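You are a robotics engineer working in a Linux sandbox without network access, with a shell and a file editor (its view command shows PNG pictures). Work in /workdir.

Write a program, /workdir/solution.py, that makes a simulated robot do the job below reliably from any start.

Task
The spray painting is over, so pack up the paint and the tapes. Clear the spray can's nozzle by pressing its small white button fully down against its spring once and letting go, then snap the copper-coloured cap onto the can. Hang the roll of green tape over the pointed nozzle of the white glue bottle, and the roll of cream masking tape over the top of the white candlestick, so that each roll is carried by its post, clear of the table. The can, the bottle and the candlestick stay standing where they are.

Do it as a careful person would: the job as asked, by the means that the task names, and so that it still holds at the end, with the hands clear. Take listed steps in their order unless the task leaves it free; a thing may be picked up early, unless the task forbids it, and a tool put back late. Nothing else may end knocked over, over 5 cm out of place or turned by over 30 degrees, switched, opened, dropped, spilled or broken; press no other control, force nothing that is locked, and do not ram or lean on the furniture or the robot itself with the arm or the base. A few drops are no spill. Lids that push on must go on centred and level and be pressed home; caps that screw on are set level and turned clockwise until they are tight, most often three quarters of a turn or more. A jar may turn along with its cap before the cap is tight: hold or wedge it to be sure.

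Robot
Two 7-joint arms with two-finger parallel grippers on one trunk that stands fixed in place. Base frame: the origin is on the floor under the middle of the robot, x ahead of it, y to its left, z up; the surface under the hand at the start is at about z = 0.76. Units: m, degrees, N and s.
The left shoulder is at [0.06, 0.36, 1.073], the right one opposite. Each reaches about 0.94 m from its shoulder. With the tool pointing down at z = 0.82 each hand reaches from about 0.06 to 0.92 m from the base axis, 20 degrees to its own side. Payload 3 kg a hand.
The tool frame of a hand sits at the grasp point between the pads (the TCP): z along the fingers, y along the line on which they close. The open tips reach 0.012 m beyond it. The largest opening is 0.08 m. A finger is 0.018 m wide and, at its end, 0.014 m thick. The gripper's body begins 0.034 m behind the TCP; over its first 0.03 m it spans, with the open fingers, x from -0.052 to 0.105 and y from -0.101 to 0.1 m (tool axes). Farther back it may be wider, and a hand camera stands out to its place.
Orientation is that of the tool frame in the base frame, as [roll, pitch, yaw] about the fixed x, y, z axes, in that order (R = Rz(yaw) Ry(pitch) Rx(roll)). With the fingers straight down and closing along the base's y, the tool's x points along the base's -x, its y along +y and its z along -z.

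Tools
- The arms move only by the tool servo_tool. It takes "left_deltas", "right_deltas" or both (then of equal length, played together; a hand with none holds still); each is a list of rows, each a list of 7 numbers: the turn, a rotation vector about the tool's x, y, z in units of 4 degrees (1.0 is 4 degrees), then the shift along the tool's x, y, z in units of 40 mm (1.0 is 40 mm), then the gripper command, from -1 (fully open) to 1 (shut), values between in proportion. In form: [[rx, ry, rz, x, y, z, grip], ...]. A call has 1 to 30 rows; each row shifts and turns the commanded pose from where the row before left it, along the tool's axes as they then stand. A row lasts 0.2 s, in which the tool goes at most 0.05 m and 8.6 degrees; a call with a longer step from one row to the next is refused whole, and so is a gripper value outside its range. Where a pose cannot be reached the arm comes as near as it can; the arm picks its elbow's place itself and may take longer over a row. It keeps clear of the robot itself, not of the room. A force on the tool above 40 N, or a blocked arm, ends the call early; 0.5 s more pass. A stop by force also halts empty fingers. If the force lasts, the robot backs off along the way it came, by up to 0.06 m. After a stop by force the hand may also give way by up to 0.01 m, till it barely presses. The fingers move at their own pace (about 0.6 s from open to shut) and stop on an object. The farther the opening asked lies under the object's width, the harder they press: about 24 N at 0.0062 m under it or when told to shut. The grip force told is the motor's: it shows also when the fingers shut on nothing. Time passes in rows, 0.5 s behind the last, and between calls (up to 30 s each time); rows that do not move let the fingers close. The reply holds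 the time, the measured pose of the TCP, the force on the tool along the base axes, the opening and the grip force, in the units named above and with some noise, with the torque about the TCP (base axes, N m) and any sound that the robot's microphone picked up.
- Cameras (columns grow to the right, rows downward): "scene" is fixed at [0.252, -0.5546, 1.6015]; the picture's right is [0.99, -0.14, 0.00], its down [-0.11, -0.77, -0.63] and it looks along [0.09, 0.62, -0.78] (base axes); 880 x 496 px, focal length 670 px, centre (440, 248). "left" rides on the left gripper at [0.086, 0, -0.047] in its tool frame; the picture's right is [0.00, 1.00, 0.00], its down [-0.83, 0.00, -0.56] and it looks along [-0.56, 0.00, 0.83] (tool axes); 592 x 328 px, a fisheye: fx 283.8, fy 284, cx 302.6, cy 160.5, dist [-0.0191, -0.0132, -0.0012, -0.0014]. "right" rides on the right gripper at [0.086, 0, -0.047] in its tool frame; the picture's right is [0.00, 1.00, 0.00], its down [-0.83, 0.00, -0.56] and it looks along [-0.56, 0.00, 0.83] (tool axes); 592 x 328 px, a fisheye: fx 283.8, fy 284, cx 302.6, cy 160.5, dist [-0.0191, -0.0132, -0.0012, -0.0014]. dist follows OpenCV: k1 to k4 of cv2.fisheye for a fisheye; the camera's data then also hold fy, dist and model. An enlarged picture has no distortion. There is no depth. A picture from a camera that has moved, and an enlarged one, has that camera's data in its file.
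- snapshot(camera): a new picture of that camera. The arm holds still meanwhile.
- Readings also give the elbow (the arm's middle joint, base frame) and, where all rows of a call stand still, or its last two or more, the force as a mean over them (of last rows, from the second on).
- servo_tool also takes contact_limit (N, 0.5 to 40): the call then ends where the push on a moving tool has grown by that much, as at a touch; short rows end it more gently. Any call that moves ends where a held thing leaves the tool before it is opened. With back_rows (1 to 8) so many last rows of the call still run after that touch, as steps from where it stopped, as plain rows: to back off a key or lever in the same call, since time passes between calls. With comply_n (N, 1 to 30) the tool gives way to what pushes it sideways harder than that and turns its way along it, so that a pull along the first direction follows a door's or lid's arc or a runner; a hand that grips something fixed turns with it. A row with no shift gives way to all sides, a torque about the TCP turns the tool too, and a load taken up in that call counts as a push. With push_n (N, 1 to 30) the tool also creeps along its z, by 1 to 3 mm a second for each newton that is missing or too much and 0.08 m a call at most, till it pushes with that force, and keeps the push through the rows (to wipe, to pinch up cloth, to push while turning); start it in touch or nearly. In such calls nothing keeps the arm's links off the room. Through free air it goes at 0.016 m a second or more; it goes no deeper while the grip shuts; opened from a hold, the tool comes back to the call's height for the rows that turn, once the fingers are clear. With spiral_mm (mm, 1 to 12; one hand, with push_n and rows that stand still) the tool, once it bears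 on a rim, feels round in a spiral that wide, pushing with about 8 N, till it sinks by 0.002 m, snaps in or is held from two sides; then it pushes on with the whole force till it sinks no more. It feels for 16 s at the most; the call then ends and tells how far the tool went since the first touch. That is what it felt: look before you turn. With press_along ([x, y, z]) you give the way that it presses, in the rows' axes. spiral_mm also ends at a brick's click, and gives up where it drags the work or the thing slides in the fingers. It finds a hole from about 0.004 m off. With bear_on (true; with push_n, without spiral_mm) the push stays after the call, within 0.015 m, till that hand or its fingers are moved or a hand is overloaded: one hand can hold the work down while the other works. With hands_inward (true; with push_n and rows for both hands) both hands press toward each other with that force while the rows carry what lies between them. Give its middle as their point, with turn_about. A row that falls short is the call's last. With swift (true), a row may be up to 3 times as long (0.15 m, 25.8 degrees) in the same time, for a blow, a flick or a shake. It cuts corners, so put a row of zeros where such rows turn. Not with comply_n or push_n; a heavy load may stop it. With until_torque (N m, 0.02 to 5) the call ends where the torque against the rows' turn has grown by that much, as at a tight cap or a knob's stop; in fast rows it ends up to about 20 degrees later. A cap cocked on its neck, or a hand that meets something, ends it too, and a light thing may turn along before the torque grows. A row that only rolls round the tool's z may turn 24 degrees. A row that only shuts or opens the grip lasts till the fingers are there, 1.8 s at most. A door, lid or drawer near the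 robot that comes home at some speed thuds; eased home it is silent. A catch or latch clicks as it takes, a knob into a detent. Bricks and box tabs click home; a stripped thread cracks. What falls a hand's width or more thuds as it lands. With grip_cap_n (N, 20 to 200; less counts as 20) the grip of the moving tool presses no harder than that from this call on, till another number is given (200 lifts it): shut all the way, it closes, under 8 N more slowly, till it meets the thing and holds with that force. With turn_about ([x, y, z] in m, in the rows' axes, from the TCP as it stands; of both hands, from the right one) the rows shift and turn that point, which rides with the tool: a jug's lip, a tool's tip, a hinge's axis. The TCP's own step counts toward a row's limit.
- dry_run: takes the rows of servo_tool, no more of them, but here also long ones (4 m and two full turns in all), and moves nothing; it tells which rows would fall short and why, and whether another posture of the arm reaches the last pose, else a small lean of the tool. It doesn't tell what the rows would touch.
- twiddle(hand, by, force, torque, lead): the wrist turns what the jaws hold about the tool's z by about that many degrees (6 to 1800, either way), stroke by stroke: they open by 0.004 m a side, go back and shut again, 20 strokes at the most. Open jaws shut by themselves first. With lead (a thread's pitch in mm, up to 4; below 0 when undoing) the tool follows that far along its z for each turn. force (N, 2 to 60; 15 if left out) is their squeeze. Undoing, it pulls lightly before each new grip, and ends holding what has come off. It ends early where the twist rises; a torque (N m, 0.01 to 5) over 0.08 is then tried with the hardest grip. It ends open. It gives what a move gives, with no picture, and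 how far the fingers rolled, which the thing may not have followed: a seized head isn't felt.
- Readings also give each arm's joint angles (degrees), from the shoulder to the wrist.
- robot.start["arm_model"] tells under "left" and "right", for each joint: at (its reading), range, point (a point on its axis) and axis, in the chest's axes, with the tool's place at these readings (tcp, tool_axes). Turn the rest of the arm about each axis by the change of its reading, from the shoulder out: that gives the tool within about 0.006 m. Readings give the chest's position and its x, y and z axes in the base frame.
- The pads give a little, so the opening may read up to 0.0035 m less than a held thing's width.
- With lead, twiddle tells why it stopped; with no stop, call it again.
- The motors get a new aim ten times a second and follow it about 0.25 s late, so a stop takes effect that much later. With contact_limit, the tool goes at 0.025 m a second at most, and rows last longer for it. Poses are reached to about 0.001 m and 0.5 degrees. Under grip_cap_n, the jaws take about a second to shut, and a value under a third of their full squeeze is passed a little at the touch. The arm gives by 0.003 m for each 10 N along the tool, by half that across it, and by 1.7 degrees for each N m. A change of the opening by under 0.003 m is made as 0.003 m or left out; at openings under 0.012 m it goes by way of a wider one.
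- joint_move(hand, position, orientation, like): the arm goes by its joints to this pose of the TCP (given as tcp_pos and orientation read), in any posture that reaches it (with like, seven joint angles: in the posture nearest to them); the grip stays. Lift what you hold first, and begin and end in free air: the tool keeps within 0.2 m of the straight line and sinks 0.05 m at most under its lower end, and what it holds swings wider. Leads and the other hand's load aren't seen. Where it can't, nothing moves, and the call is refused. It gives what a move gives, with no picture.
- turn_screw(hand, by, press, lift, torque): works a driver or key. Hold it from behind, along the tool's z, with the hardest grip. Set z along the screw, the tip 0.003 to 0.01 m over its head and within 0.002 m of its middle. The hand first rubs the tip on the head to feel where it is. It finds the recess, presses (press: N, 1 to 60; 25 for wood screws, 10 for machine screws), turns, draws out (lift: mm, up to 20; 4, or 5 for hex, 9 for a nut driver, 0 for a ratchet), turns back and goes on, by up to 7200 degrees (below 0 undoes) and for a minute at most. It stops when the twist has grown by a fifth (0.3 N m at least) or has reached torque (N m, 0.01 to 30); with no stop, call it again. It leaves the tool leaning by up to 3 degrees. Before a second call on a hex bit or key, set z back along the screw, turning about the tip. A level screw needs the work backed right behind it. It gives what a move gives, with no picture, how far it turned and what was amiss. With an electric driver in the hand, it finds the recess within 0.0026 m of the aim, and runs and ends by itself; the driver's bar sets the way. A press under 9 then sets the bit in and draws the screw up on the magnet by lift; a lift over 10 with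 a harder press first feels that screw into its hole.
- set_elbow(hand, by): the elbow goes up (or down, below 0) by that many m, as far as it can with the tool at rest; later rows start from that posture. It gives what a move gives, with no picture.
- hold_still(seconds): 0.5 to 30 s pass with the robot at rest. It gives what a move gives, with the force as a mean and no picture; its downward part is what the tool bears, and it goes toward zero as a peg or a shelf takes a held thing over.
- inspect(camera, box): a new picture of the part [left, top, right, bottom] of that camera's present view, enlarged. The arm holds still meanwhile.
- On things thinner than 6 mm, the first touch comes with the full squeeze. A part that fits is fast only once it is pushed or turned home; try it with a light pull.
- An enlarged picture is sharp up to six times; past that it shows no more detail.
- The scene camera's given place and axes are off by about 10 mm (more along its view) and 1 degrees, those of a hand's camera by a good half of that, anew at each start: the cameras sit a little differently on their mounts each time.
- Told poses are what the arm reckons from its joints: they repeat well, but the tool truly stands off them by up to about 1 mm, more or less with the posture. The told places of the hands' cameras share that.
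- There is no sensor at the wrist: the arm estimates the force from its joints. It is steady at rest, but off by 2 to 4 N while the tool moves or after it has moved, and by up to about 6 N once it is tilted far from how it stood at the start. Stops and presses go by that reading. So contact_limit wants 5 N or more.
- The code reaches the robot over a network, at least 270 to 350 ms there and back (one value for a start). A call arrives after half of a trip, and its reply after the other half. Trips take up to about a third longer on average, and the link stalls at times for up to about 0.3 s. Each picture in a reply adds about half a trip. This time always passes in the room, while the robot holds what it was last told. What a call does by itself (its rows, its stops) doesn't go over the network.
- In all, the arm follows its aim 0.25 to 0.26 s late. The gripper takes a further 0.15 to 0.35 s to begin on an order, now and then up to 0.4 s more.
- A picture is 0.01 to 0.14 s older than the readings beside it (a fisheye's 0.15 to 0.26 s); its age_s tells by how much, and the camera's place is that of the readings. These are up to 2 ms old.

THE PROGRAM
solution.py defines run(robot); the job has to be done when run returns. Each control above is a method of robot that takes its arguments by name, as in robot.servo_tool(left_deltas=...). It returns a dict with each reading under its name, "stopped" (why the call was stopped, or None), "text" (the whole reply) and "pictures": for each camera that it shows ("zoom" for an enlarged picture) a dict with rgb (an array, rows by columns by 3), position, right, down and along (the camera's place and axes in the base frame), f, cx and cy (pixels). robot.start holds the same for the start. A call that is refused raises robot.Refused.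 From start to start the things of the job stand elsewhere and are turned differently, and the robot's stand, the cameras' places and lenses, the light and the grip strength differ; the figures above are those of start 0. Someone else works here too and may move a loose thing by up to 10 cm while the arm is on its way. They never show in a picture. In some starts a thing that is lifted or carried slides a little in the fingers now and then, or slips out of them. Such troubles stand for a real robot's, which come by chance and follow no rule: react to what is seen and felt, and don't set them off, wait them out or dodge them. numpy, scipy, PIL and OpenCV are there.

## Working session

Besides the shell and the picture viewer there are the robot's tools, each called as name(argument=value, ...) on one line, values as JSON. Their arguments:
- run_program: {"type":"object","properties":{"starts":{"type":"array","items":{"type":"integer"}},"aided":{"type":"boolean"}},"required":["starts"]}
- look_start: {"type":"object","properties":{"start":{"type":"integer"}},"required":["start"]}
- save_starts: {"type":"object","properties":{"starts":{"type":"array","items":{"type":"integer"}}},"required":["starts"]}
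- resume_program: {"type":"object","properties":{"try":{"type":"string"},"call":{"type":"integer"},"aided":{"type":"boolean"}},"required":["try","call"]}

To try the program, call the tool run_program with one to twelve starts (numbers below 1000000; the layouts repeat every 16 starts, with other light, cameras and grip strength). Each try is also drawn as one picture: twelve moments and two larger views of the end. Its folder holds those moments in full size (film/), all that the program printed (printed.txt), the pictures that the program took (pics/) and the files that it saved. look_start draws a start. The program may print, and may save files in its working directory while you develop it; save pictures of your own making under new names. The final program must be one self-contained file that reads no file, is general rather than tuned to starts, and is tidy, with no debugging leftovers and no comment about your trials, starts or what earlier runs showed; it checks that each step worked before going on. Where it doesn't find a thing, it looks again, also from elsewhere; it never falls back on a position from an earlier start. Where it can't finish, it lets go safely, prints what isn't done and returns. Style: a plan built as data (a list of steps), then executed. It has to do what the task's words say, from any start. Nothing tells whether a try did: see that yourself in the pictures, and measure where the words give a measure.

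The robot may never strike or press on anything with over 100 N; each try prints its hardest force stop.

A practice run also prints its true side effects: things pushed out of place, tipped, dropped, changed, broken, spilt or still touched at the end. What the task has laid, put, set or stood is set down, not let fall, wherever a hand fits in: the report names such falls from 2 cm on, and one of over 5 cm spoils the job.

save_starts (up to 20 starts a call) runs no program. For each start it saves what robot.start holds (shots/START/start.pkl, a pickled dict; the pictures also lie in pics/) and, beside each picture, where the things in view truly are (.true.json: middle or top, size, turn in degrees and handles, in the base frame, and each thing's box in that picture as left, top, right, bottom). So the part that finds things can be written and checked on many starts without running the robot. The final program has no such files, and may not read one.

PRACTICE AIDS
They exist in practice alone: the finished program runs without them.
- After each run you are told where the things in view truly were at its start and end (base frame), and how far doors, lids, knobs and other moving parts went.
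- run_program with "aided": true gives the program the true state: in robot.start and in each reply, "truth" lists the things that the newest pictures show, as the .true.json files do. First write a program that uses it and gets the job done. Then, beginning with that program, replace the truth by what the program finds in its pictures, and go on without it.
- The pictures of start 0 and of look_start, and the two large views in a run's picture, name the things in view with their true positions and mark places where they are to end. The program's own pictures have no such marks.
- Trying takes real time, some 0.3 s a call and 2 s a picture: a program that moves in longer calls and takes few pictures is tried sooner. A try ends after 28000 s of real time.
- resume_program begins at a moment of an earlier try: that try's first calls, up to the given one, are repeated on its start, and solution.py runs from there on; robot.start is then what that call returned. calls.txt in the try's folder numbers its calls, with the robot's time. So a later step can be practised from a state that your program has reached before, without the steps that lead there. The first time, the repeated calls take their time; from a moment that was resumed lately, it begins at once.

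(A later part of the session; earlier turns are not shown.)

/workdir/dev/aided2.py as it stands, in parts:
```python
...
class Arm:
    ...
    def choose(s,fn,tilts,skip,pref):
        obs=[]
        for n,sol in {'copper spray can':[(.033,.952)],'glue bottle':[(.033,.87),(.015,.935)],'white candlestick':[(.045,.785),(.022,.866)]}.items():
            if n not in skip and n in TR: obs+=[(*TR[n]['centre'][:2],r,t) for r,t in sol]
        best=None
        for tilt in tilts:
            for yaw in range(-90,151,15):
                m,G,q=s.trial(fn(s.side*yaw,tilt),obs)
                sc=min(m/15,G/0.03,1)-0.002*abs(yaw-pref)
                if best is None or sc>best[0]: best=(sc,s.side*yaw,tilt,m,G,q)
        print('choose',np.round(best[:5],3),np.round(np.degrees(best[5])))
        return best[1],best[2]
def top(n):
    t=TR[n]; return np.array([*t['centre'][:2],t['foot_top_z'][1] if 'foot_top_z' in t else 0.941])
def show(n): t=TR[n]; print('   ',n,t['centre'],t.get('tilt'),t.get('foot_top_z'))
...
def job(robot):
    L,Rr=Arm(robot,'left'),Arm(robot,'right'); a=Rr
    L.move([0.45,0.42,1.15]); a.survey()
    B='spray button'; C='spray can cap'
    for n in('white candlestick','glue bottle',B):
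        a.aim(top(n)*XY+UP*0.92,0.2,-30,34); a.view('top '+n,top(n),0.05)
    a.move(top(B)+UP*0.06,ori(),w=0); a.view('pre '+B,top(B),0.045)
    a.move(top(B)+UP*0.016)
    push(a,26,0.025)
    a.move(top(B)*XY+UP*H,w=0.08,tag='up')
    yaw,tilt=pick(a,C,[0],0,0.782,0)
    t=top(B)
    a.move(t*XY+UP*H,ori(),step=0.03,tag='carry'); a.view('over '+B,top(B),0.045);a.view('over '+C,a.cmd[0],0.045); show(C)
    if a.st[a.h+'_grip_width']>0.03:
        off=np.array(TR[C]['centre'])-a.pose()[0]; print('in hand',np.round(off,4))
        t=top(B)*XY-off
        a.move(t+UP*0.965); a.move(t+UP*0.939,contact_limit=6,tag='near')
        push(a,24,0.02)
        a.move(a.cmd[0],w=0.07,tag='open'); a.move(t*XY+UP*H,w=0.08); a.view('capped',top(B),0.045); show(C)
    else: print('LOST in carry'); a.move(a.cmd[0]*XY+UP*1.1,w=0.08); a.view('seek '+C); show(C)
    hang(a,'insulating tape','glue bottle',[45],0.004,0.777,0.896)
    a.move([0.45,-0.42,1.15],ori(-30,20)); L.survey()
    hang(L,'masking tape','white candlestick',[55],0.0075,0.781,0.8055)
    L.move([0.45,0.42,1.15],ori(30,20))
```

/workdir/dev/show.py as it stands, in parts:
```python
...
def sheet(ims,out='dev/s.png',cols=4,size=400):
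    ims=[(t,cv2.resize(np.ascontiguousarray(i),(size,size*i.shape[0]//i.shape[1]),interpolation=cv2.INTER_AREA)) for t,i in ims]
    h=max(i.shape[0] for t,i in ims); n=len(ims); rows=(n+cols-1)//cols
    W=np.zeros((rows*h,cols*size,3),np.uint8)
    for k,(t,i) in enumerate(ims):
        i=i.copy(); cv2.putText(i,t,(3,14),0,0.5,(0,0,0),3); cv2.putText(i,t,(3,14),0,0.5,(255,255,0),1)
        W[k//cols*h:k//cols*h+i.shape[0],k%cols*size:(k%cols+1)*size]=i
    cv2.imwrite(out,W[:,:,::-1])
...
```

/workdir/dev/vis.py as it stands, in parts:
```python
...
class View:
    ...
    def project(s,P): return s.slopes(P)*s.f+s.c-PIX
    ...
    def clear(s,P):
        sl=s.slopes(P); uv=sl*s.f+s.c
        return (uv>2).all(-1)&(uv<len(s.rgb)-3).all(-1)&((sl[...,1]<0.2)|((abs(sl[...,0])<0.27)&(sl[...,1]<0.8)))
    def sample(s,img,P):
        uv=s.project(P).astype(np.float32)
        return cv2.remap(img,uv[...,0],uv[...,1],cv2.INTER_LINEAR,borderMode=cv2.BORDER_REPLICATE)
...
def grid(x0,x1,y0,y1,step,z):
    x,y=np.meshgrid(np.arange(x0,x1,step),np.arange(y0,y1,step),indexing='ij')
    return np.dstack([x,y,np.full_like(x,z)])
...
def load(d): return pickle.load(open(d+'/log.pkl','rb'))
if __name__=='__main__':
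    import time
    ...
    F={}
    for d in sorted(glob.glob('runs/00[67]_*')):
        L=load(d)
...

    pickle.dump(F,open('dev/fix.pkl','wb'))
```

View /workdir/dev/s.png

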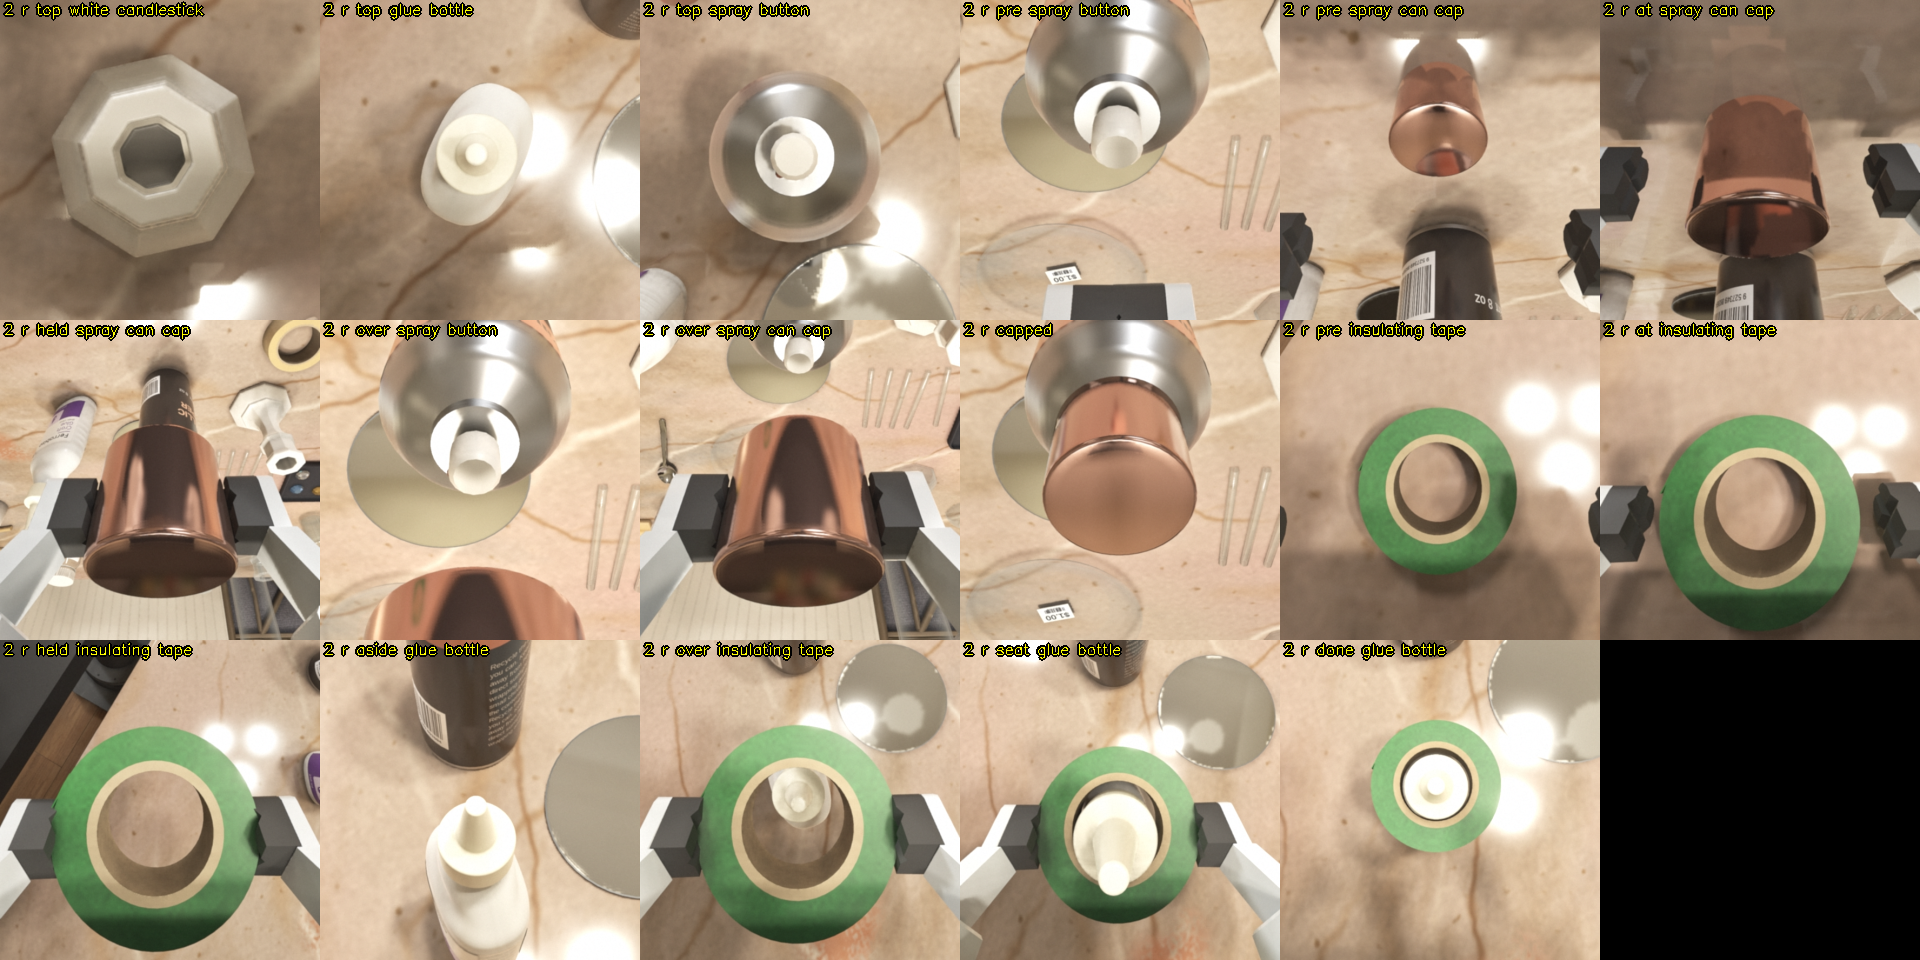

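View /workdir/dev/s1.png

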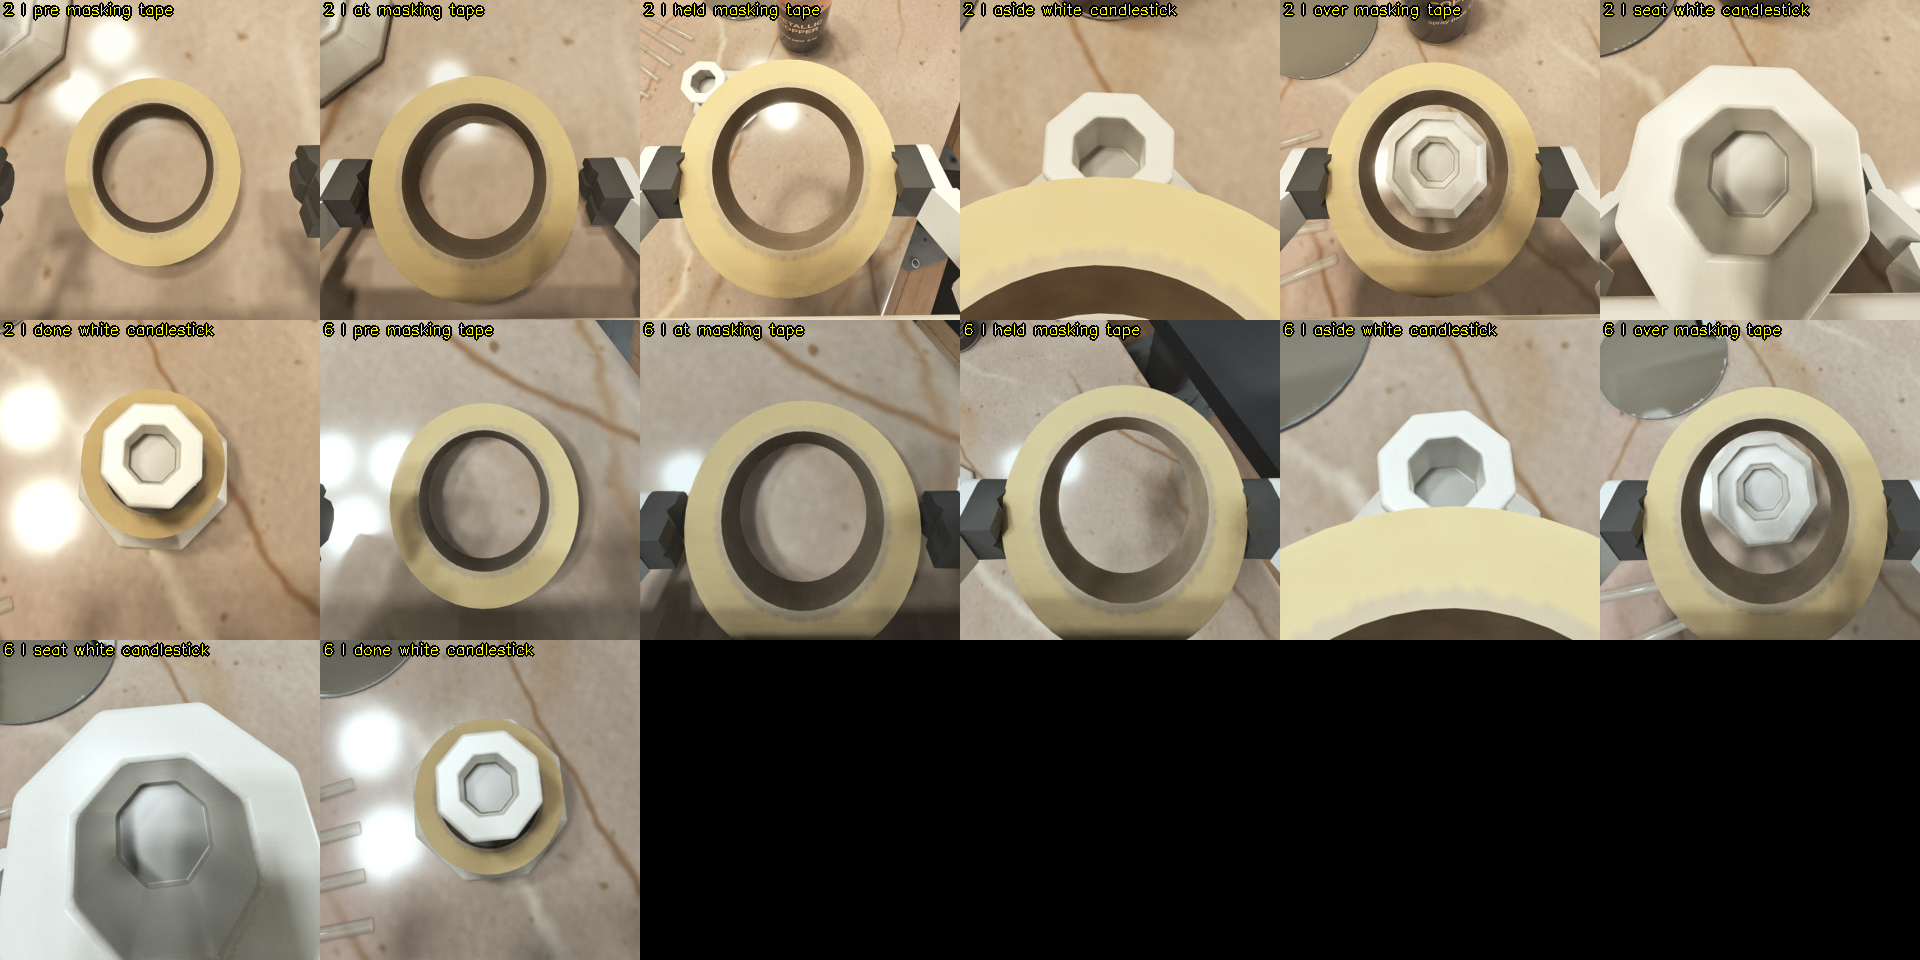

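```bash
cd /workdir; cat > dev/edge.py <<'EOF'
import sys; sys.path.insert(0,'dev')
from vis import *
from scipy.optimize import minimize
from scipy.ndimage import map_coordinates
class Shape:
    """outline: (r,z) in mm from the foot up the outside and down the inside; rims / walls: indices that show as edges"""
    def __init__(s,outline,rims,walls,corners=0):
        s.outline=np.array(outline)/1000; s.rims=rims; s.walls=walls; s.corners=corners
        s.solid=cv2.fillPoly(np.zeros((420,120),np.uint8),[np.round(s.outline*2000).astype(np.int32)+[0,10]],1)
        s.solid=cv2.erode(s.solid,np.ones((5,5),np.uint8))
    def widen(s,a):
        if not s.corners: return np.ones_like(a)
        half=np.pi/s.corners
        return 1/np.cos((a+half)%(2*half)-half)
    def hides(s,P,eye):
        d=eye-P; d/=np.linalg.norm(d,axis=1,keepdims=True)
        Q=P[:,None]+d[:,None]*np.arange(0.001,0.12,0.0015)[:,None]
        r=np.hypot(Q[...,0],Q[...,1])/s.widen(np.arctan2(Q[...,1],Q[...,0]))
        return s.solid[np.clip(Q[...,2]*2000+10.5,0,419).astype(int),np.clip(r*2000+0.5,0,119).astype(int)].any(1)
    def edges(s,eye):
        pts=[];ids=[]
        at=lambda r,a,z:np.stack(np.broadcast_arrays(r*s.widen(a)*np.cos(a),r*s.widen(a)*np.sin(a),z),-1)
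        for k in s.rims:
            r,z=s.outline[k]; n=int(np.clip(r*3000,24,64))//8*8; a=(np.arange(n)+0.5)*2*np.pi/n
            pts.append([at(r,a,z),at(r,a+0.01,z)]); ids+=[k]*n
        for k in s.walls:
            (r0,z0),(r1,z1)=s.outline[k:k+2]; n=int(np.clip(np.hypot(r1-r0,z1-z0)/0.002,3,16))
            c=((z1-z0)*r0+(r0-r1)*(z0-eye[2]))/((z1-z0)*np.hypot(*eye[:2])+1e-9)
            if abs(c)<0.9:
                for sg in(-1,1):
                    a=np.array(np.arctan2(eye[1],eye[0])+sg*np.arccos(c)); f=(np.arange(n)+0.5)/n
                    pts.append([at(r0+(r1-r0)*g,a,z0+(z1-z0)*g) for g in(f,f+0.01)]); ids+=[k+0.5]*n
        P,Q=np.concatenate(pts,1); ok=~s.hides(P,eye)
        return P[ok],Q[ok],np.array(ids)[ok]
SH={
 'insulating tape':Shape([(17.1,0),(31,0),(31,19),(20.25,19),(17.1,19)],[0,1,2,3,4],[1]),
 'masking tape':Shape([(24.85,0),(36,0),(36,24),(24.85,24)],[0,1,2,3],[1]),
 'spray can cap':Shape([(0,0),(20.75,0),(20.75,33),(19.5,34),(0,34)],[1,2],[1]),
 'copper spray can':Shape([(0,0),(33,0),(33,137),(29,147),(22,155),(13.5,160),(13.5,164),(7.45,164),(7.45,181),(0,181)],[6,8],[1,2,3,7]),
 'glue bottle':Shape([(0,0),(20,0),(20,125),(14.4,132.5),(14.4,148),(6.5,150.6),(3.65,175),(0,175)],[3,4,6],[3,5]),
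 'white candlestick':Shape([(0,0),(41.5,0),(41.5,8),(15,30),(10,60),(18,79),(12,88),(20.5,100),(20.5,106),(10.3,106),(10.3,85),(0,85)],[1,8,9],[],8)}
def field(v,sigma):
    key=round(sigma,1)
    if not hasattr(v,'fields'): v.fields={}
    if key not in v.fields:
        g=cv2.GaussianBlur(np.log(v.rgb.astype(np.float32)+20),(0,0),key)
        gx,gy=cv2.Sobel(g,-1,1,0)*key/8,cv2.Sobel(g,-1,0,1)*key/8
        e=cv2.GaussianBlur((gx*gx+gy*gy).sum(2),(0,0),2*key)+EPS**2
        v.fields[key]=np.dstack([(gx*gx-gy*gy).sum(2)/e,(2*gx*gy).sum(2)/e])/2.5
    return v.fields[key]
EPS=0.008
def model(sh,v,p,R):
    P,Q,ids=sh.edges((v.pos-p)@R)
    uv=v.project(P@R.T+p); t=v.project(Q@R.T+p)-uv
    ok=(uv>2).all(1)&(uv<len(v.rgb)-3).all(1)
    a=2*np.arctan2(t[:,1],t[:,0])
    return P[ok],-np.c_[np.cos(a),np.sin(a)][ok],ids[ok]
def response(v,F,W,N):
    uv=v.project(W).astype(np.float32).reshape(-1,W.shape[-2],2)
    return (cv2.remap(F,uv[...,0],uv[...,1],cv2.INTER_LINEAR)*N).sum(-1)
def fit(sh,views,p,R,reach,dof=2,fine=0.0004):
    p=np.array(p,float); blur=max(reach/15,fine)
    px=lambda v,b:max(0.9,b*v.f/np.linalg.norm(v.pos-p-R[:,2]*sh.outline[:,1].max()))
    g=np.arange(-reach,reach+1e-6,blur); D=np.array([[x,y,0] for x in g for y in g if np.hypot(x,y)<=reach*1.01])
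    best=(-9,)
    for spin in (np.arange(0,45,7.5) if sh.corners else [0]):
        Rs=R@Rot.from_euler('z',spin,degrees=True).as_matrix(); S=0;n=0
        for v in views:
            P,N,_=model(sh,v,p,Rs)
            if len(P): S=S+response(v,field(v,px(v,blur)),(P@Rs.T+p)+D[:,None],N).sum(1); n+=len(P)
        if n and S.max()/n>best[0]: best=(S.max()/n,p+D[S.argmax()],Rs)
    if len(best)==1: return p,R,0
    _,p,R=best
    axes={2:[0,1],3:[0,1,2],5:[0,1,2,3,4]}[dof]+[5]*bool(sh.corners)
    mid=np.array([0,0,sh.outline[:,1].max()])
    for b in sorted({blur,fine},reverse=True):
        M=[(v,field(v,px(v,b)),*model(sh,v,p,R)[:2]) for v in views]; M=[m for m in M if len(m[2])]
        def pose(x):
            d=np.zeros(6); d[axes]=x*b; R2=R@Rot.from_rotvec(d[3:]/0.02).as_matrix()
            return p+d[:3]+(R-R2)@mid,R2
        def cost(x):
            p2,R2=pose(x)
            return -np.concatenate([response(v,F,P@R2.T+p2,N)[0] for v,F,P,N in M]).mean()
        n=len(axes); r=minimize(cost,np.zeros(n),method='Nelder-Mead',options=dict(initial_simplex=np.vstack([np.zeros(n),np.eye(n)]),xatol=0.05,fatol=1e-3))
        p,R=pose(r.x)
    return p,R,-r.fun
def draw(v,sh,p,R,img=None):
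    img=v.rgb.copy() if img is None else img
    P,N,ids=model(sh,v,p,R)
    for u in v.project(P@R.T+p): cv2.circle(img,tuple(np.round(u*8).astype(int)),12,(255,0,0),-1,cv2.LINE_AA,3)
    return img
F=pickle.load(open('dev/fix.pkl','rb'))
def cases(pat,dirs='runs/00[67]_*'):
    import re
    for d in sorted(glob.glob(dirs)):
        for e in load(d):
            if re.search(pat,e['tag']): yield d,e,View(e['pic'],F[d,e['hand']])
def foot(e,name):
    for t in e['truth']:
        if t['name']==name: return np.array([*t['centre'][:2],t['foot_top_z'][0]])
if __name__=='__main__':
    from show import sheet
    np.set_printoptions(precision=1,suppress=True,linewidth=170)
    ims=[]
    for name,pat,dof in[('white candlestick','top white',2),('white candlestick','aside white',2),('glue bottle','top glue',2),('glue bottle','aside glue',2),('copper spray can','top spray b',2),('copper spray can','pre spray b',2),('copper spray can','over spray b',2),
        ('spray can cap','high spray',2),('spray can cap','pre spray can',2),('spray can cap','at spray can',2),('spray can cap','held spray can',5),
        ('insulating tape','high ins',2),('insulating tape','pre ins',2),('insulating tape','held ins',5),('masking tape','high mask',2),('masking tape','pre mask',2),('masking tape','held mask',5)]:
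        E=[];S=[]
        for d,e,v in cases(pat):
            t=foot(e,name)
            if t is None: continue
            p,R,s=fit(SH[name],[v],t+[0.003,-0.002,0],np.eye(3),0.012,dof)
            E.append((p-t)*1000); S.append(s)
            if d.endswith('start3'): ims.append((pat,draw(v,SH[name],p,R)))
        E=np.array(E); print('%-16s'%pat,len(E),'mean',E.mean(0),'sd',E.std(0),'max',abs(E).max(0),'score',np.sort(S)[[0,1,len(S)//2]]*100)
    sheet(ims,cols=6,size=320)
EOF
time python3 dev/edge.py
```

```text
top white        14 mean [0.4 0.  0. ] sd [1.  1.1 0. ] max [2.1 1.9 0. ] score [50.6 51.8 55.2]
aside white      14 mean [0.1 0.8 0. ] sd [0.4 0.4 0. ] max [0.8 1.8 0. ] score [30.7 31.  35.7]
top glue         14 mean [0.3 0.3 0. ] sd [0.8 1.1 0. ] max [1.9 2.2 0. ] score [61.  62.8 67.4]
aside glue       14 mean [ 0.4 -0.1  0. ] sd [1.  1.1 0. ] max [2.2 1.6 0. ] score [47.6 53.8 61.3]
top spray b      14 mean [ 0.4 -0.   0. ] sd [0.9 1.2 0. ] max [1.7 2.1 0. ] score [82.8 83.8 92.9]
pre spray b      14 mean [ 0.2 -0.1  0. ] sd [0.9 1.1 0. ] max [2.2 1.6 0. ] score [48.2 49.1 55.7]
over spray b     14 mean [0.3 0.1 0. ] sd [0.9 1.1 0. ] max [1.9 1.7 0. ] score [54.2 54.8 58.9]
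high spray       14 mean [0.7 0.1 0. ] sd [3.2 1.1 0. ] max [11.   2.2  0. ] score [30.4 34.8 41.7]
pre spray can    14 mean [ 0.4 -0.   0. ] sd [1.  1.1 0. ] max [2.  2.1 0. ] score [38.3 38.7 48.2]
at spray can     14 mean [ 0.6 -0.2  0. ] sd [1.9 1.3 0. ] max [4.8 3.  0. ] score [30.9 32.2 40.8]
held spray can   14 mean [ 1.4  0.  -0.4] sd [1.3 1.3 0.4] max [3.4 2.2 1. ] score [ 0.  48.4 61.3]
high ins         16 mean [0.4 0.2 0. ] sd [1.  1.1 0. ] max [2.  1.8 0. ] score [72.6 72.8 78.1]
pre ins          16 mean [0.5 0.5 0. ] sd [1.3 1.5 0. ] max [3.5 4.4 0. ] score [76.8 77.1 86.8]
held ins         15 mean [ 0.6  0.3 -0.2] sd [0.9 1.1 0.5] max [2.2 1.7 1.3] score [68.  81.  83.2]
high mask        16 mean [ 0.2 -0.   0. ] sd [0.5 0.4 0. ] max [1.  0.7 0. ] score [70.1 72.  78.6]
pre mask         16 mean [ 0. -0.  0.] sd [0.5 0.6 0. ] max [0.9 1.2 0. ] score [55.4 58.8 84.4]
held mask        15 mean [ 0.1 -0.1  0.8] sd [0.7 0.8 1. ] max [1.3 2.2 3.3] score [35.2 87.5 92.9]
real	0m23.576s
user	0m21.312s
sys	0m2.541s
```

View /workdir/dev/s.png

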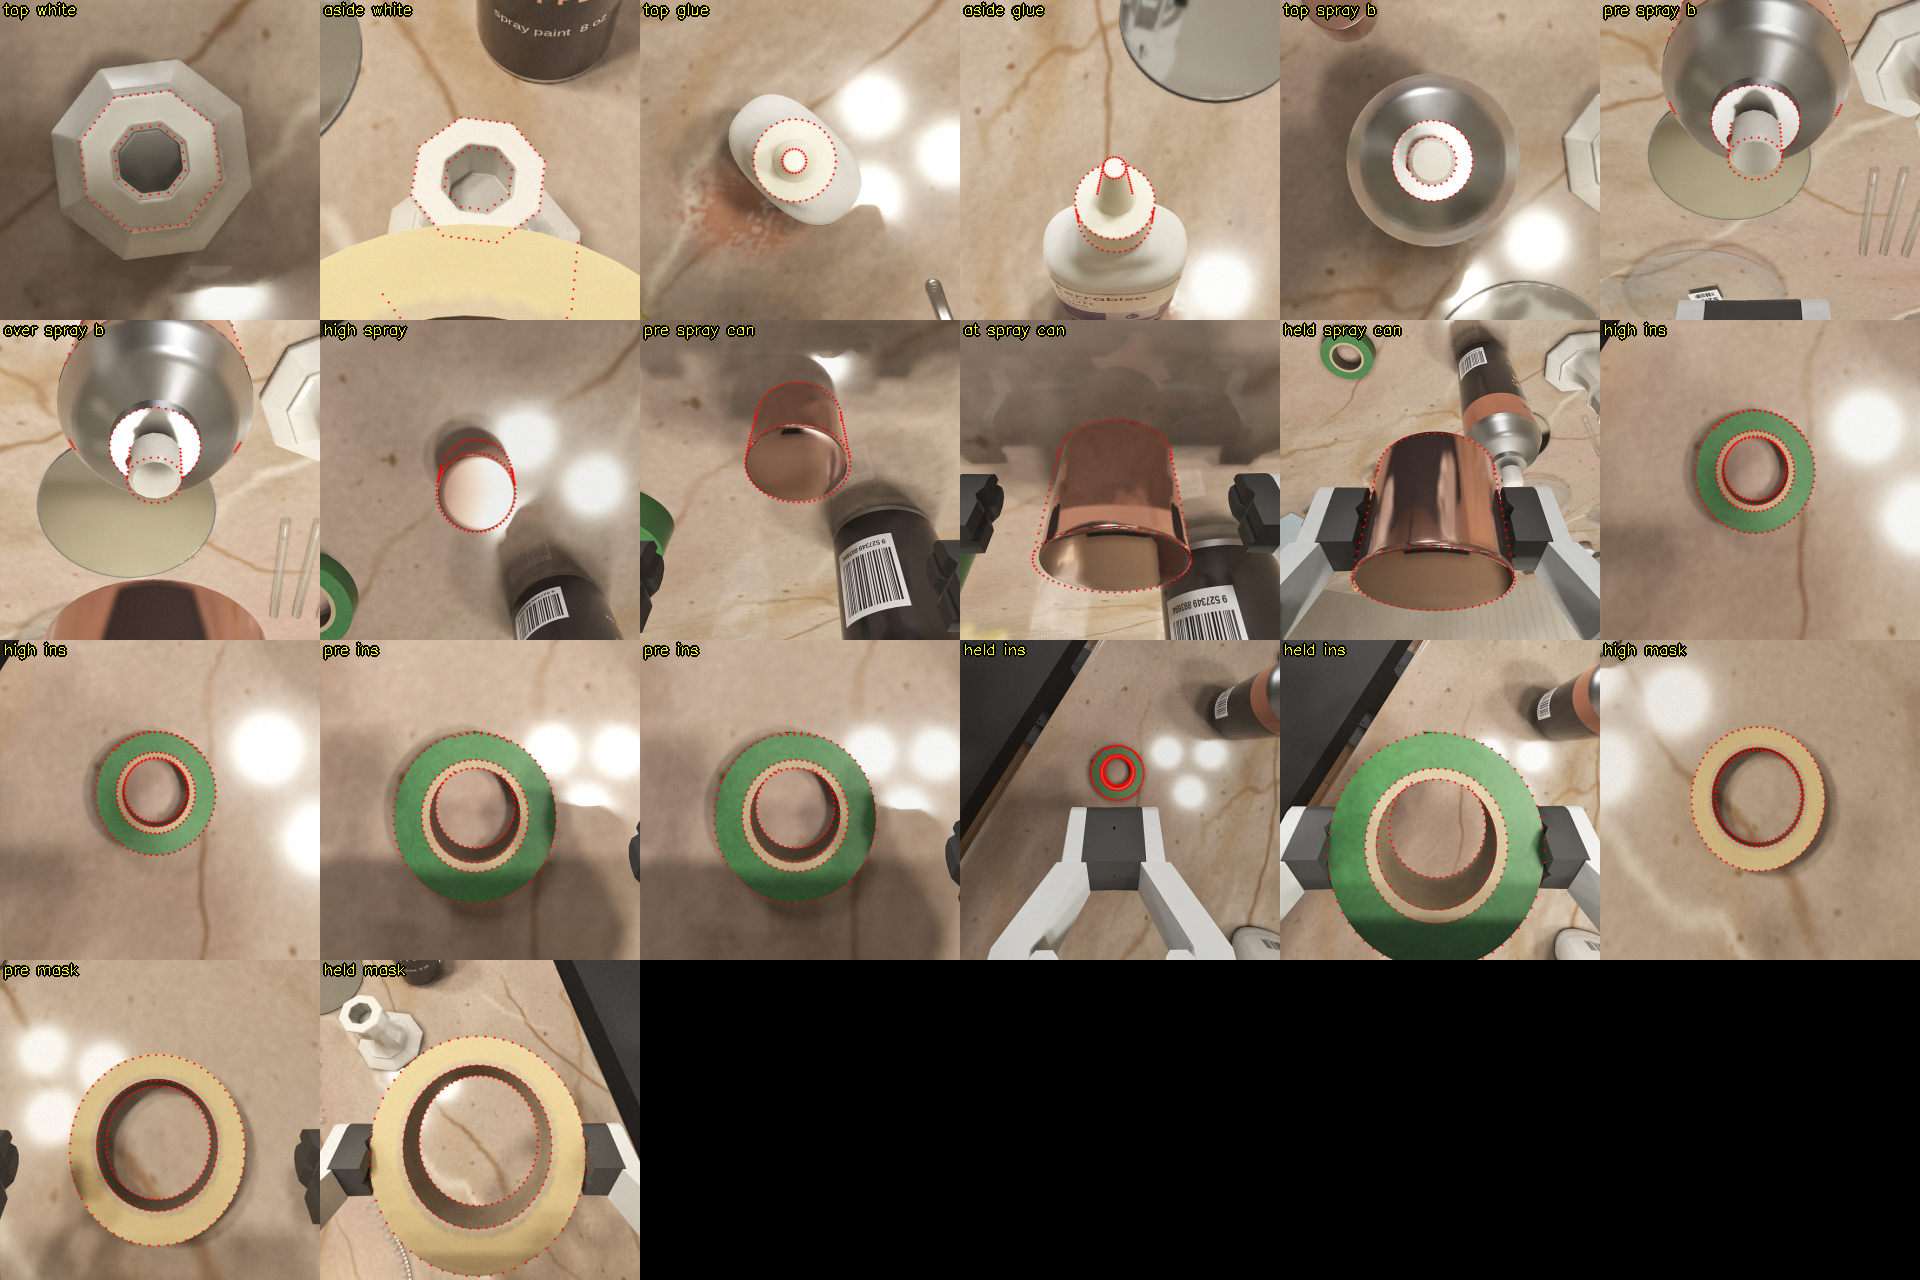

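```bash
cd /workdir; cat > dev/rz.py <<'EOF'
import sys; sys.path.insert(0,'dev')
from edge import *
ims=[]
for name,pat,dof,rmax,z0,z1 in[('white candlestick','top white|aside white|over mask|survey',2,50,-4,112),('glue bottle','top glue|aside glue|over ins',2,36,115,182),('copper spray can','top spray b|pre spray b|over spray b',2,38,120,187),('spray can cap','pre spray can|at spray can|held spray can|capped|low spray',3,28,-4,42)]:
    r=np.arange(1,rmax,0.25)/1000; z=np.arange(z0,z1,0.25)/1000
    A=np.zeros((3,len(z),len(r))); n=0; sh=SH[name]
    for d,e,v in cases(pat):
        t=foot(e,name)
        if t is None or ('survey' in e['tag'] and e['tag']!='survey2'): continue
        p,R,s=fit(sh,[v],t,np.eye(3),0.005,dof)
        if s<0.3: continue
        Fd=field(v,max(.9,0.0003*v.f/np.linalg.norm(v.pos-p-[0,0,sh.outline[:,1].max()])))
        eye=(v.pos-p)@R; az=np.arctan2(eye[1],eye[0])
        for a in np.arange(0.05,6.28,6.28/24):
            at=lambda a:np.stack(np.broadcast_arrays(r*sh.widen(np.array(a))*np.cos(a),r*sh.widen(np.array(a))*np.sin(a),z[:,None]),-1)@R.T+p
            uv=v.project(at(a)).astype(np.float32); t=v.project(at(a+.01))-uv; an=2*np.arctan2(t[...,1],t[...,0])
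            f=cv2.remap(Fd,uv[...,0],uv[...,1],cv2.INTER_LINEAR)
            A[0]-=f[...,0]*np.cos(an)+f[...,1]*np.sin(an)
        n+=24
        if np.hypot(*eye[:2])>0.5*(eye[2]-z.mean()):
            a=az+np.arccos(np.clip(r/np.hypot(*eye[:2]),-1,1))
            for a in(a,2*az-a):
                uv=v.project(np.stack(np.broadcast_arrays(r*np.cos(a),r*np.sin(a),z[:,None]),-1)@R.T+p).astype(np.float32)
                A[1]+=np.linalg.norm(cv2.remap(Fd,uv[...,0],uv[...,1],cv2.INTER_LINEAR),axis=2)
    A[0]/=n
    from scipy.ndimage import maximum_filter
    pk=np.argwhere((A[0]==maximum_filter(A[0],(13,7)))&(A[0]>0.16))
    print(name,n//24,[(round(r[j]*1000,2),round(z[i]*1000,2),round(A[0][i,j],2)) for i,j in pk].__repr__().replace('np.float64',''))
    im=np.hstack([np.clip(a/a.max(),0,1) for a in A[:2]])[::-1]
    sc=900/len(z); im=cv2.resize(np.uint8(im*255),None,fx=sc,fy=sc); im=cv2.applyColorMap(im,cv2.COLORMAP_INFERNO)
    for zz in range(0,200,10):
        if z0<zz<z1: y=int(900-(zz-z0)*4*sc); cv2.line(im,(0,y),(12,y),(255,255,255)); cv2.putText(im,str(zz),(14,y+4),0,0.4,(255,255,255))
    for k in(0,1):
      for rr in range(5,rmax,5): x=int(((rr-1)*4+k*len(r))*sc); cv2.line(im,(x,888),(x,900),(255,255,255)); cv2.putText(im,str(rr),(x-8,884),0,0.4,(255,255,255))
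    ims.append(im[:900])
W=max(ims[0].shape[1]+ims[1].shape[1],ims[2].shape[1]+ims[3].shape[1])
rows=[np.hstack(ims[:2]),np.hstack(ims[2:])]
cv2.imwrite('dev/s.png',cv2.resize(np.vstack([np.pad(r,((0,0),(0,W-r.shape[1]),(0,0))) for r in rows]),None,fx=.75,fy=.75,interpolation=cv2.INTER_AREA))
EOF
time python3 dev/rz.py
```

```text
white candlestick 70 [((41.0), (10.0), (0.49)), ((28.0), (19.0), (0.19)), ((29.5), (22.25), (0.19)), ((27.5), (24.75), (0.21)), ((12.75), (27.75), (0.18)), ((38.75), (29.25), (0.2)), ((15.25), (34.25), (0.18)), ((12.25), (38.75), (0.18)), ((37.5), (40.0), (0.2)), ((11.25), (64.5), (0.21)), ((11.0), (71.75), (0.24)), ((13.25), (76.0), (0.2)), ((10.5), (84.75), (0.32)), ((22.0), (88.5), (0.21)), ((10.25), (90.25), (0.29)), ((21.5), (94.25), (0.22)), ((12.5), (94.75), (0.21)), ((9.75), (104.0), (0.34)), ((11.75), (106.25), (0.58)), ((20.5), (106.25), (0.64)), ((9.5), (110.25), (0.32))]
glue bottle 38 [((9.0), (115.25), (0.17)), ((16.5), (115.25), (0.26)), ((4.25), (117.25), (0.19)), ((16.0), (123.25), (0.28)), ((15.75), (126.75), (0.29)), ((8.5), (130.0), (0.22)), ((15.0), (135.5), (0.39)), ((4.0), (142.0), (0.2)), ((14.25), (148.25), (0.69)), ((7.75), (152.25), (0.41)), ((3.5), (159.75), (0.28)), ((13.25), (162.75), (0.32)), ((7.25), (164.5), (0.25)), ((13.0), (166.5), (0.3)), ((3.25), (175.0), (0.6)), ((12.0), (180.75), (0.19)), ((6.5), (181.75), (0.18))]
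copper spray can 42 [((16.25), (123.5), (0.22)), ((16.0), (128.5), (0.24)), ((28.75), (133.5), (0.25)), ((33.25), (137.75), (0.56)), ((15.25), (138.5), (0.17)), ((14.75), (146.25), (0.2)), ((8.5), (149.0), (0.19)), ((14.5), (149.75), (0.22)), ((26.5), (151.0), (0.42)), ((8.5), (154.25), (0.22)), ((30.0), (158.75), (0.21)), ((13.75), (159.75), (0.52)), ((6.75), (161.0), (0.29)), ((29.25), (163.75), (0.23)), ((13.5), (164.0), (0.86)), ((8.0), (165.25), (0.3)), ((6.5), (166.25), (0.37)), ((7.75), (168.75), (0.48)), ((6.25), (170.75), (0.21)), ((13.0), (171.25), (0.43)), ((6.25), (174.25), (0.21)), ((7.5), (178.75), (0.54)), ((6.0), (181.0), (0.58)), ((12.25), (181.25), (0.24)), ((7.25), (183.25), (0.37))]
spray can cap 68 [((20.75), (-0.25), (0.32)), ((20.75), (33.0), (0.6))]
real	0m35.846s
user	0m34.914s
sys	0m1.132s
```

View /workdir/dev/s.png

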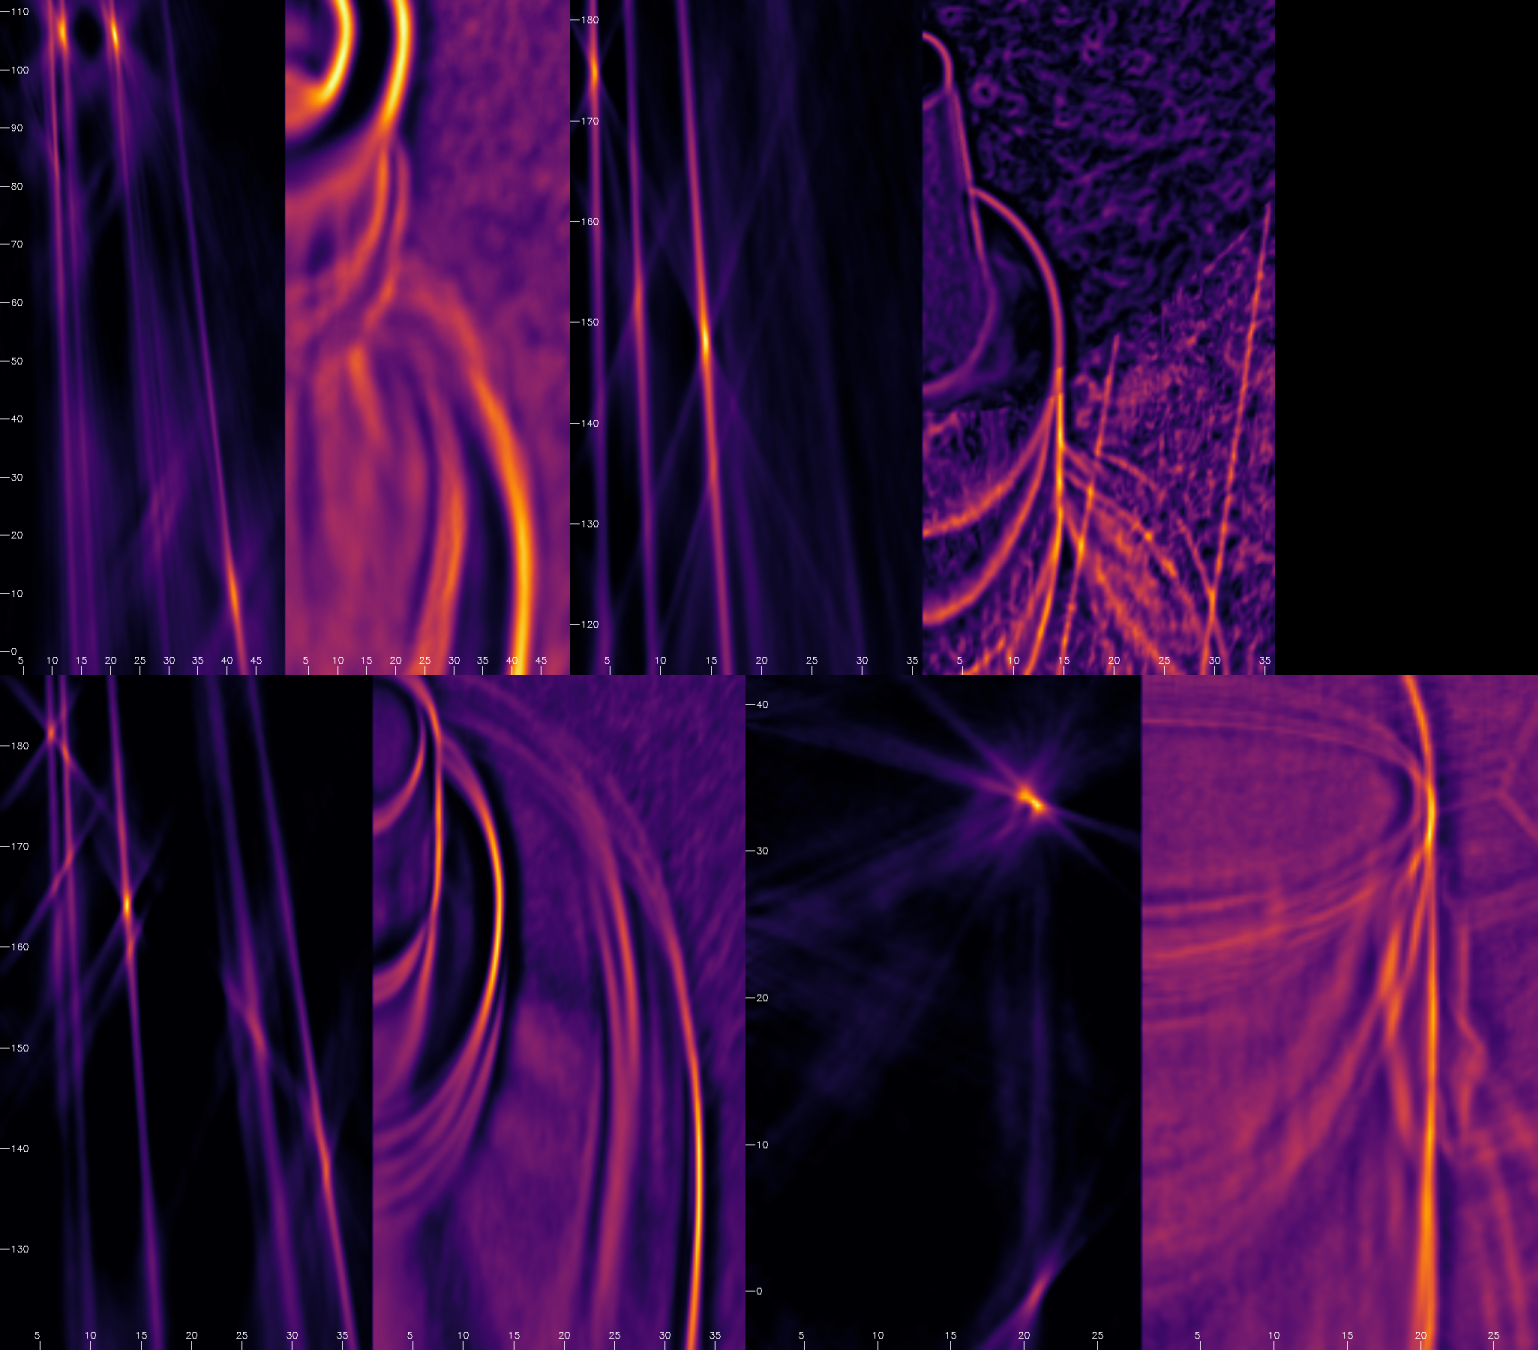

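```bash
cd /workdir; python3 - <<'EOF'
s=open('dev/edge.py').read()
a=s.index(" 'copper spray can':Shape"); b=s.index("def field")
s=s[:a]+""" 'copper spray can':Shape([(0,0),(33.2,0),(33.2,137.5),(26.5,151),(13.5,160),(13.5,164),(7.5,164),(7.5,179.5),(0,181)],[2,5,7],[1,6]),
 'glue bottle':Shape([(0,0),(20,0),(20,125),(14.4,135),(14.4,148),(7.7,148),(3.4,175),(0,175)],[3,4,5,6],[3,5]),
 'white candlestick':Shape([(0,0),(41,0),(41,10),(29,22),(13,35),(11,60),(18,79),(18,100),(20.5,106),(11.75,106),(10.4,87),(0,87)],[2,8,9],[],8)}
"""+s[b:]
open('dev/edge.py','w').write(s)
EOF
cat > dev/col.py <<'EOF'
import sys; sys.path.insert(0,'dev')
from edge import *
np.set_printoptions(precision=2,suppress=True,linewidth=170)
def tone(v):
    G=grid(0.32,0.62,-0.35,0.35,0.005,TABLE); ok=v.clear(G)
    L=np.log(cv2.GaussianBlur(v.rgb,(0,0),1).astype(np.float32)+8)
    ref=np.median(v.sample(L,G)[ok],axis=0)
    d=L-ref
    return np.dstack([d[...,1],d[...,0]-d[...,1],d[...,1]-d[...,2]]),ref
P={'green':('insulating tape',[(26,19)]),'cream':('masking tape',[(31,24)]),'captop':('spray can cap',[(4,34),(14,34)]),'capmid':('spray can cap',[(12,15)]),
 'canlow':('copper spray can',[(20,20),(20,50)]),'canband':('copper spray can',[(20,110)]),'dome':('copper spray can',[(22,153)]),'button':('copper spray can',[(3,178),(8,164)]),
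 'collar':('glue bottle',[(9,145),(1,165)]),'body':('glue bottle',[(12,110)]),'label':('glue bottle',[(12,50)]),'lip':('white candlestick',[(16,106)]),'stem':('white candlestick',[(6,60)]),'base':('white candlestick',[(32,15)])}
S={k:[] for k in P}; S['table']=[]; refs=[]
for d,e,v in cases('survey'):
    T,ref=tone(v); refs.append(ref)
    G=grid(0.3,0.62,-0.35,0.35,0.02,TABLE); S['table'].append(v.sample(T,G)[v.clear(G)])
    for k,(n,rings) in P.items():
        t=foot(e,n)
        if t is None or (e['hand']=='left' and n not in('masking tape','white candlestick')): continue
        a=np.arange(12)*np.pi/6
        Q=np.array([[t+[r*np.cos(b)/1000,r*np.sin(b)/1000,z/1000] for b in a] for r,z in rings])
        S[k].append(v.sample(T,Q)[v.clear(Q)])
refs=np.array(refs); print(np.percentile(np.c_[refs[:,1],refs[:,0]-refs[:,1],refs[:,1]-refs[:,2]],[1,10,50,90,99],axis=0).T)
for k in S:
    A=np.vstack(S[k]); print('%-8s'%k,*np.percentile(A,[3,15,50,85,97],axis=0).T)
EOF
python3 dev/col.py
```

```text
[[4.96 5.06 5.17 5.32 5.37]
 [0.05 0.07 0.13 0.16 0.18]
 [0.09 0.1  0.15 0.19 0.21]]
green    [-0.59 -0.36 -0.2  -0.13 -0.02] [-0.61 -0.57 -0.51 -0.44 -0.33] [0.13 0.25 0.3  0.35 0.39]
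cream    [-0.14  0.07  0.12  0.15  0.25] [-0.04 -0.02 -0.01  0.    0.04] [0.13 0.14 0.16 0.18 0.21]
captop   [-0.6  -0.46 -0.34  0.04  0.36] [-0.13  0.06  0.15  0.17  0.18] [-0.17 -0.02  0.02  0.04  0.05]
capmid   [-0.6  -0.47 -0.36 -0.04  0.3 ] [-0.12  0.08  0.15  0.17  0.19] [-0.14 -0.01  0.02  0.04  0.06]
canlow   [-1.05 -0.87 -0.46 -0.15  0.34] [-0.13 -0.08  0.01  0.11  0.25] [-0.15 -0.08 -0.02  0.04  0.1 ]
canband  [-0.59 -0.49 -0.3   0.18  0.37] [-0.13 -0.11 -0.06  0.04  0.3 ] [-0.15 -0.12 -0.05  0.02  0.12]
dome     [-0.57 -0.49 -0.34  0.07  0.29] [-0.13 -0.09 -0.06 -0.04 -0.02] [-0.14 -0.1  -0.04 -0.01  0.02]
button   [-0.43 -0.    0.3   0.39  0.46] [-0.14 -0.13 -0.11 -0.08 -0.06] [-0.16 -0.14 -0.11 -0.08 -0.04]
collar   [0.08 0.17 0.25 0.33 0.4 ] [-0.14 -0.11 -0.09 -0.08 -0.07] [-0.13 -0.1  -0.07 -0.03 -0.  ]
body     [-0.24  0.04  0.2   0.29  0.38] [-0.13 -0.12 -0.09 -0.07 -0.04] [-0.13 -0.12 -0.09 -0.04  0.01]
label    [-0.3  -0.05  0.15  0.26  0.33] [-0.13 -0.11 -0.09 -0.06 -0.02] [-0.14 -0.12 -0.1  -0.06 -0.01]
lip      [0.17 0.24 0.32 0.37 0.43] [-0.16 -0.13 -0.11 -0.09 -0.06] [-0.16 -0.14 -0.11 -0.09 -0.07]
stem     [-0.38 -0.22  0.09  0.3   0.38] [-0.13 -0.11 -0.08 -0.03  0.01] [-0.14 -0.12 -0.08 -0.02  0.02]
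base     [-0.27  0.07  0.21  0.27  0.35] [-0.13 -0.11 -0.09 -0.07 -0.04] [-0.13 -0.11 -0.09 -0.06 -0.02]
table    [-0.54 -0.2  -0.    0.09  0.27] [-0.11 -0.04 -0.    0.03  0.08] [-0.11 -0.03 -0.01  0.03  0.1 ]
```

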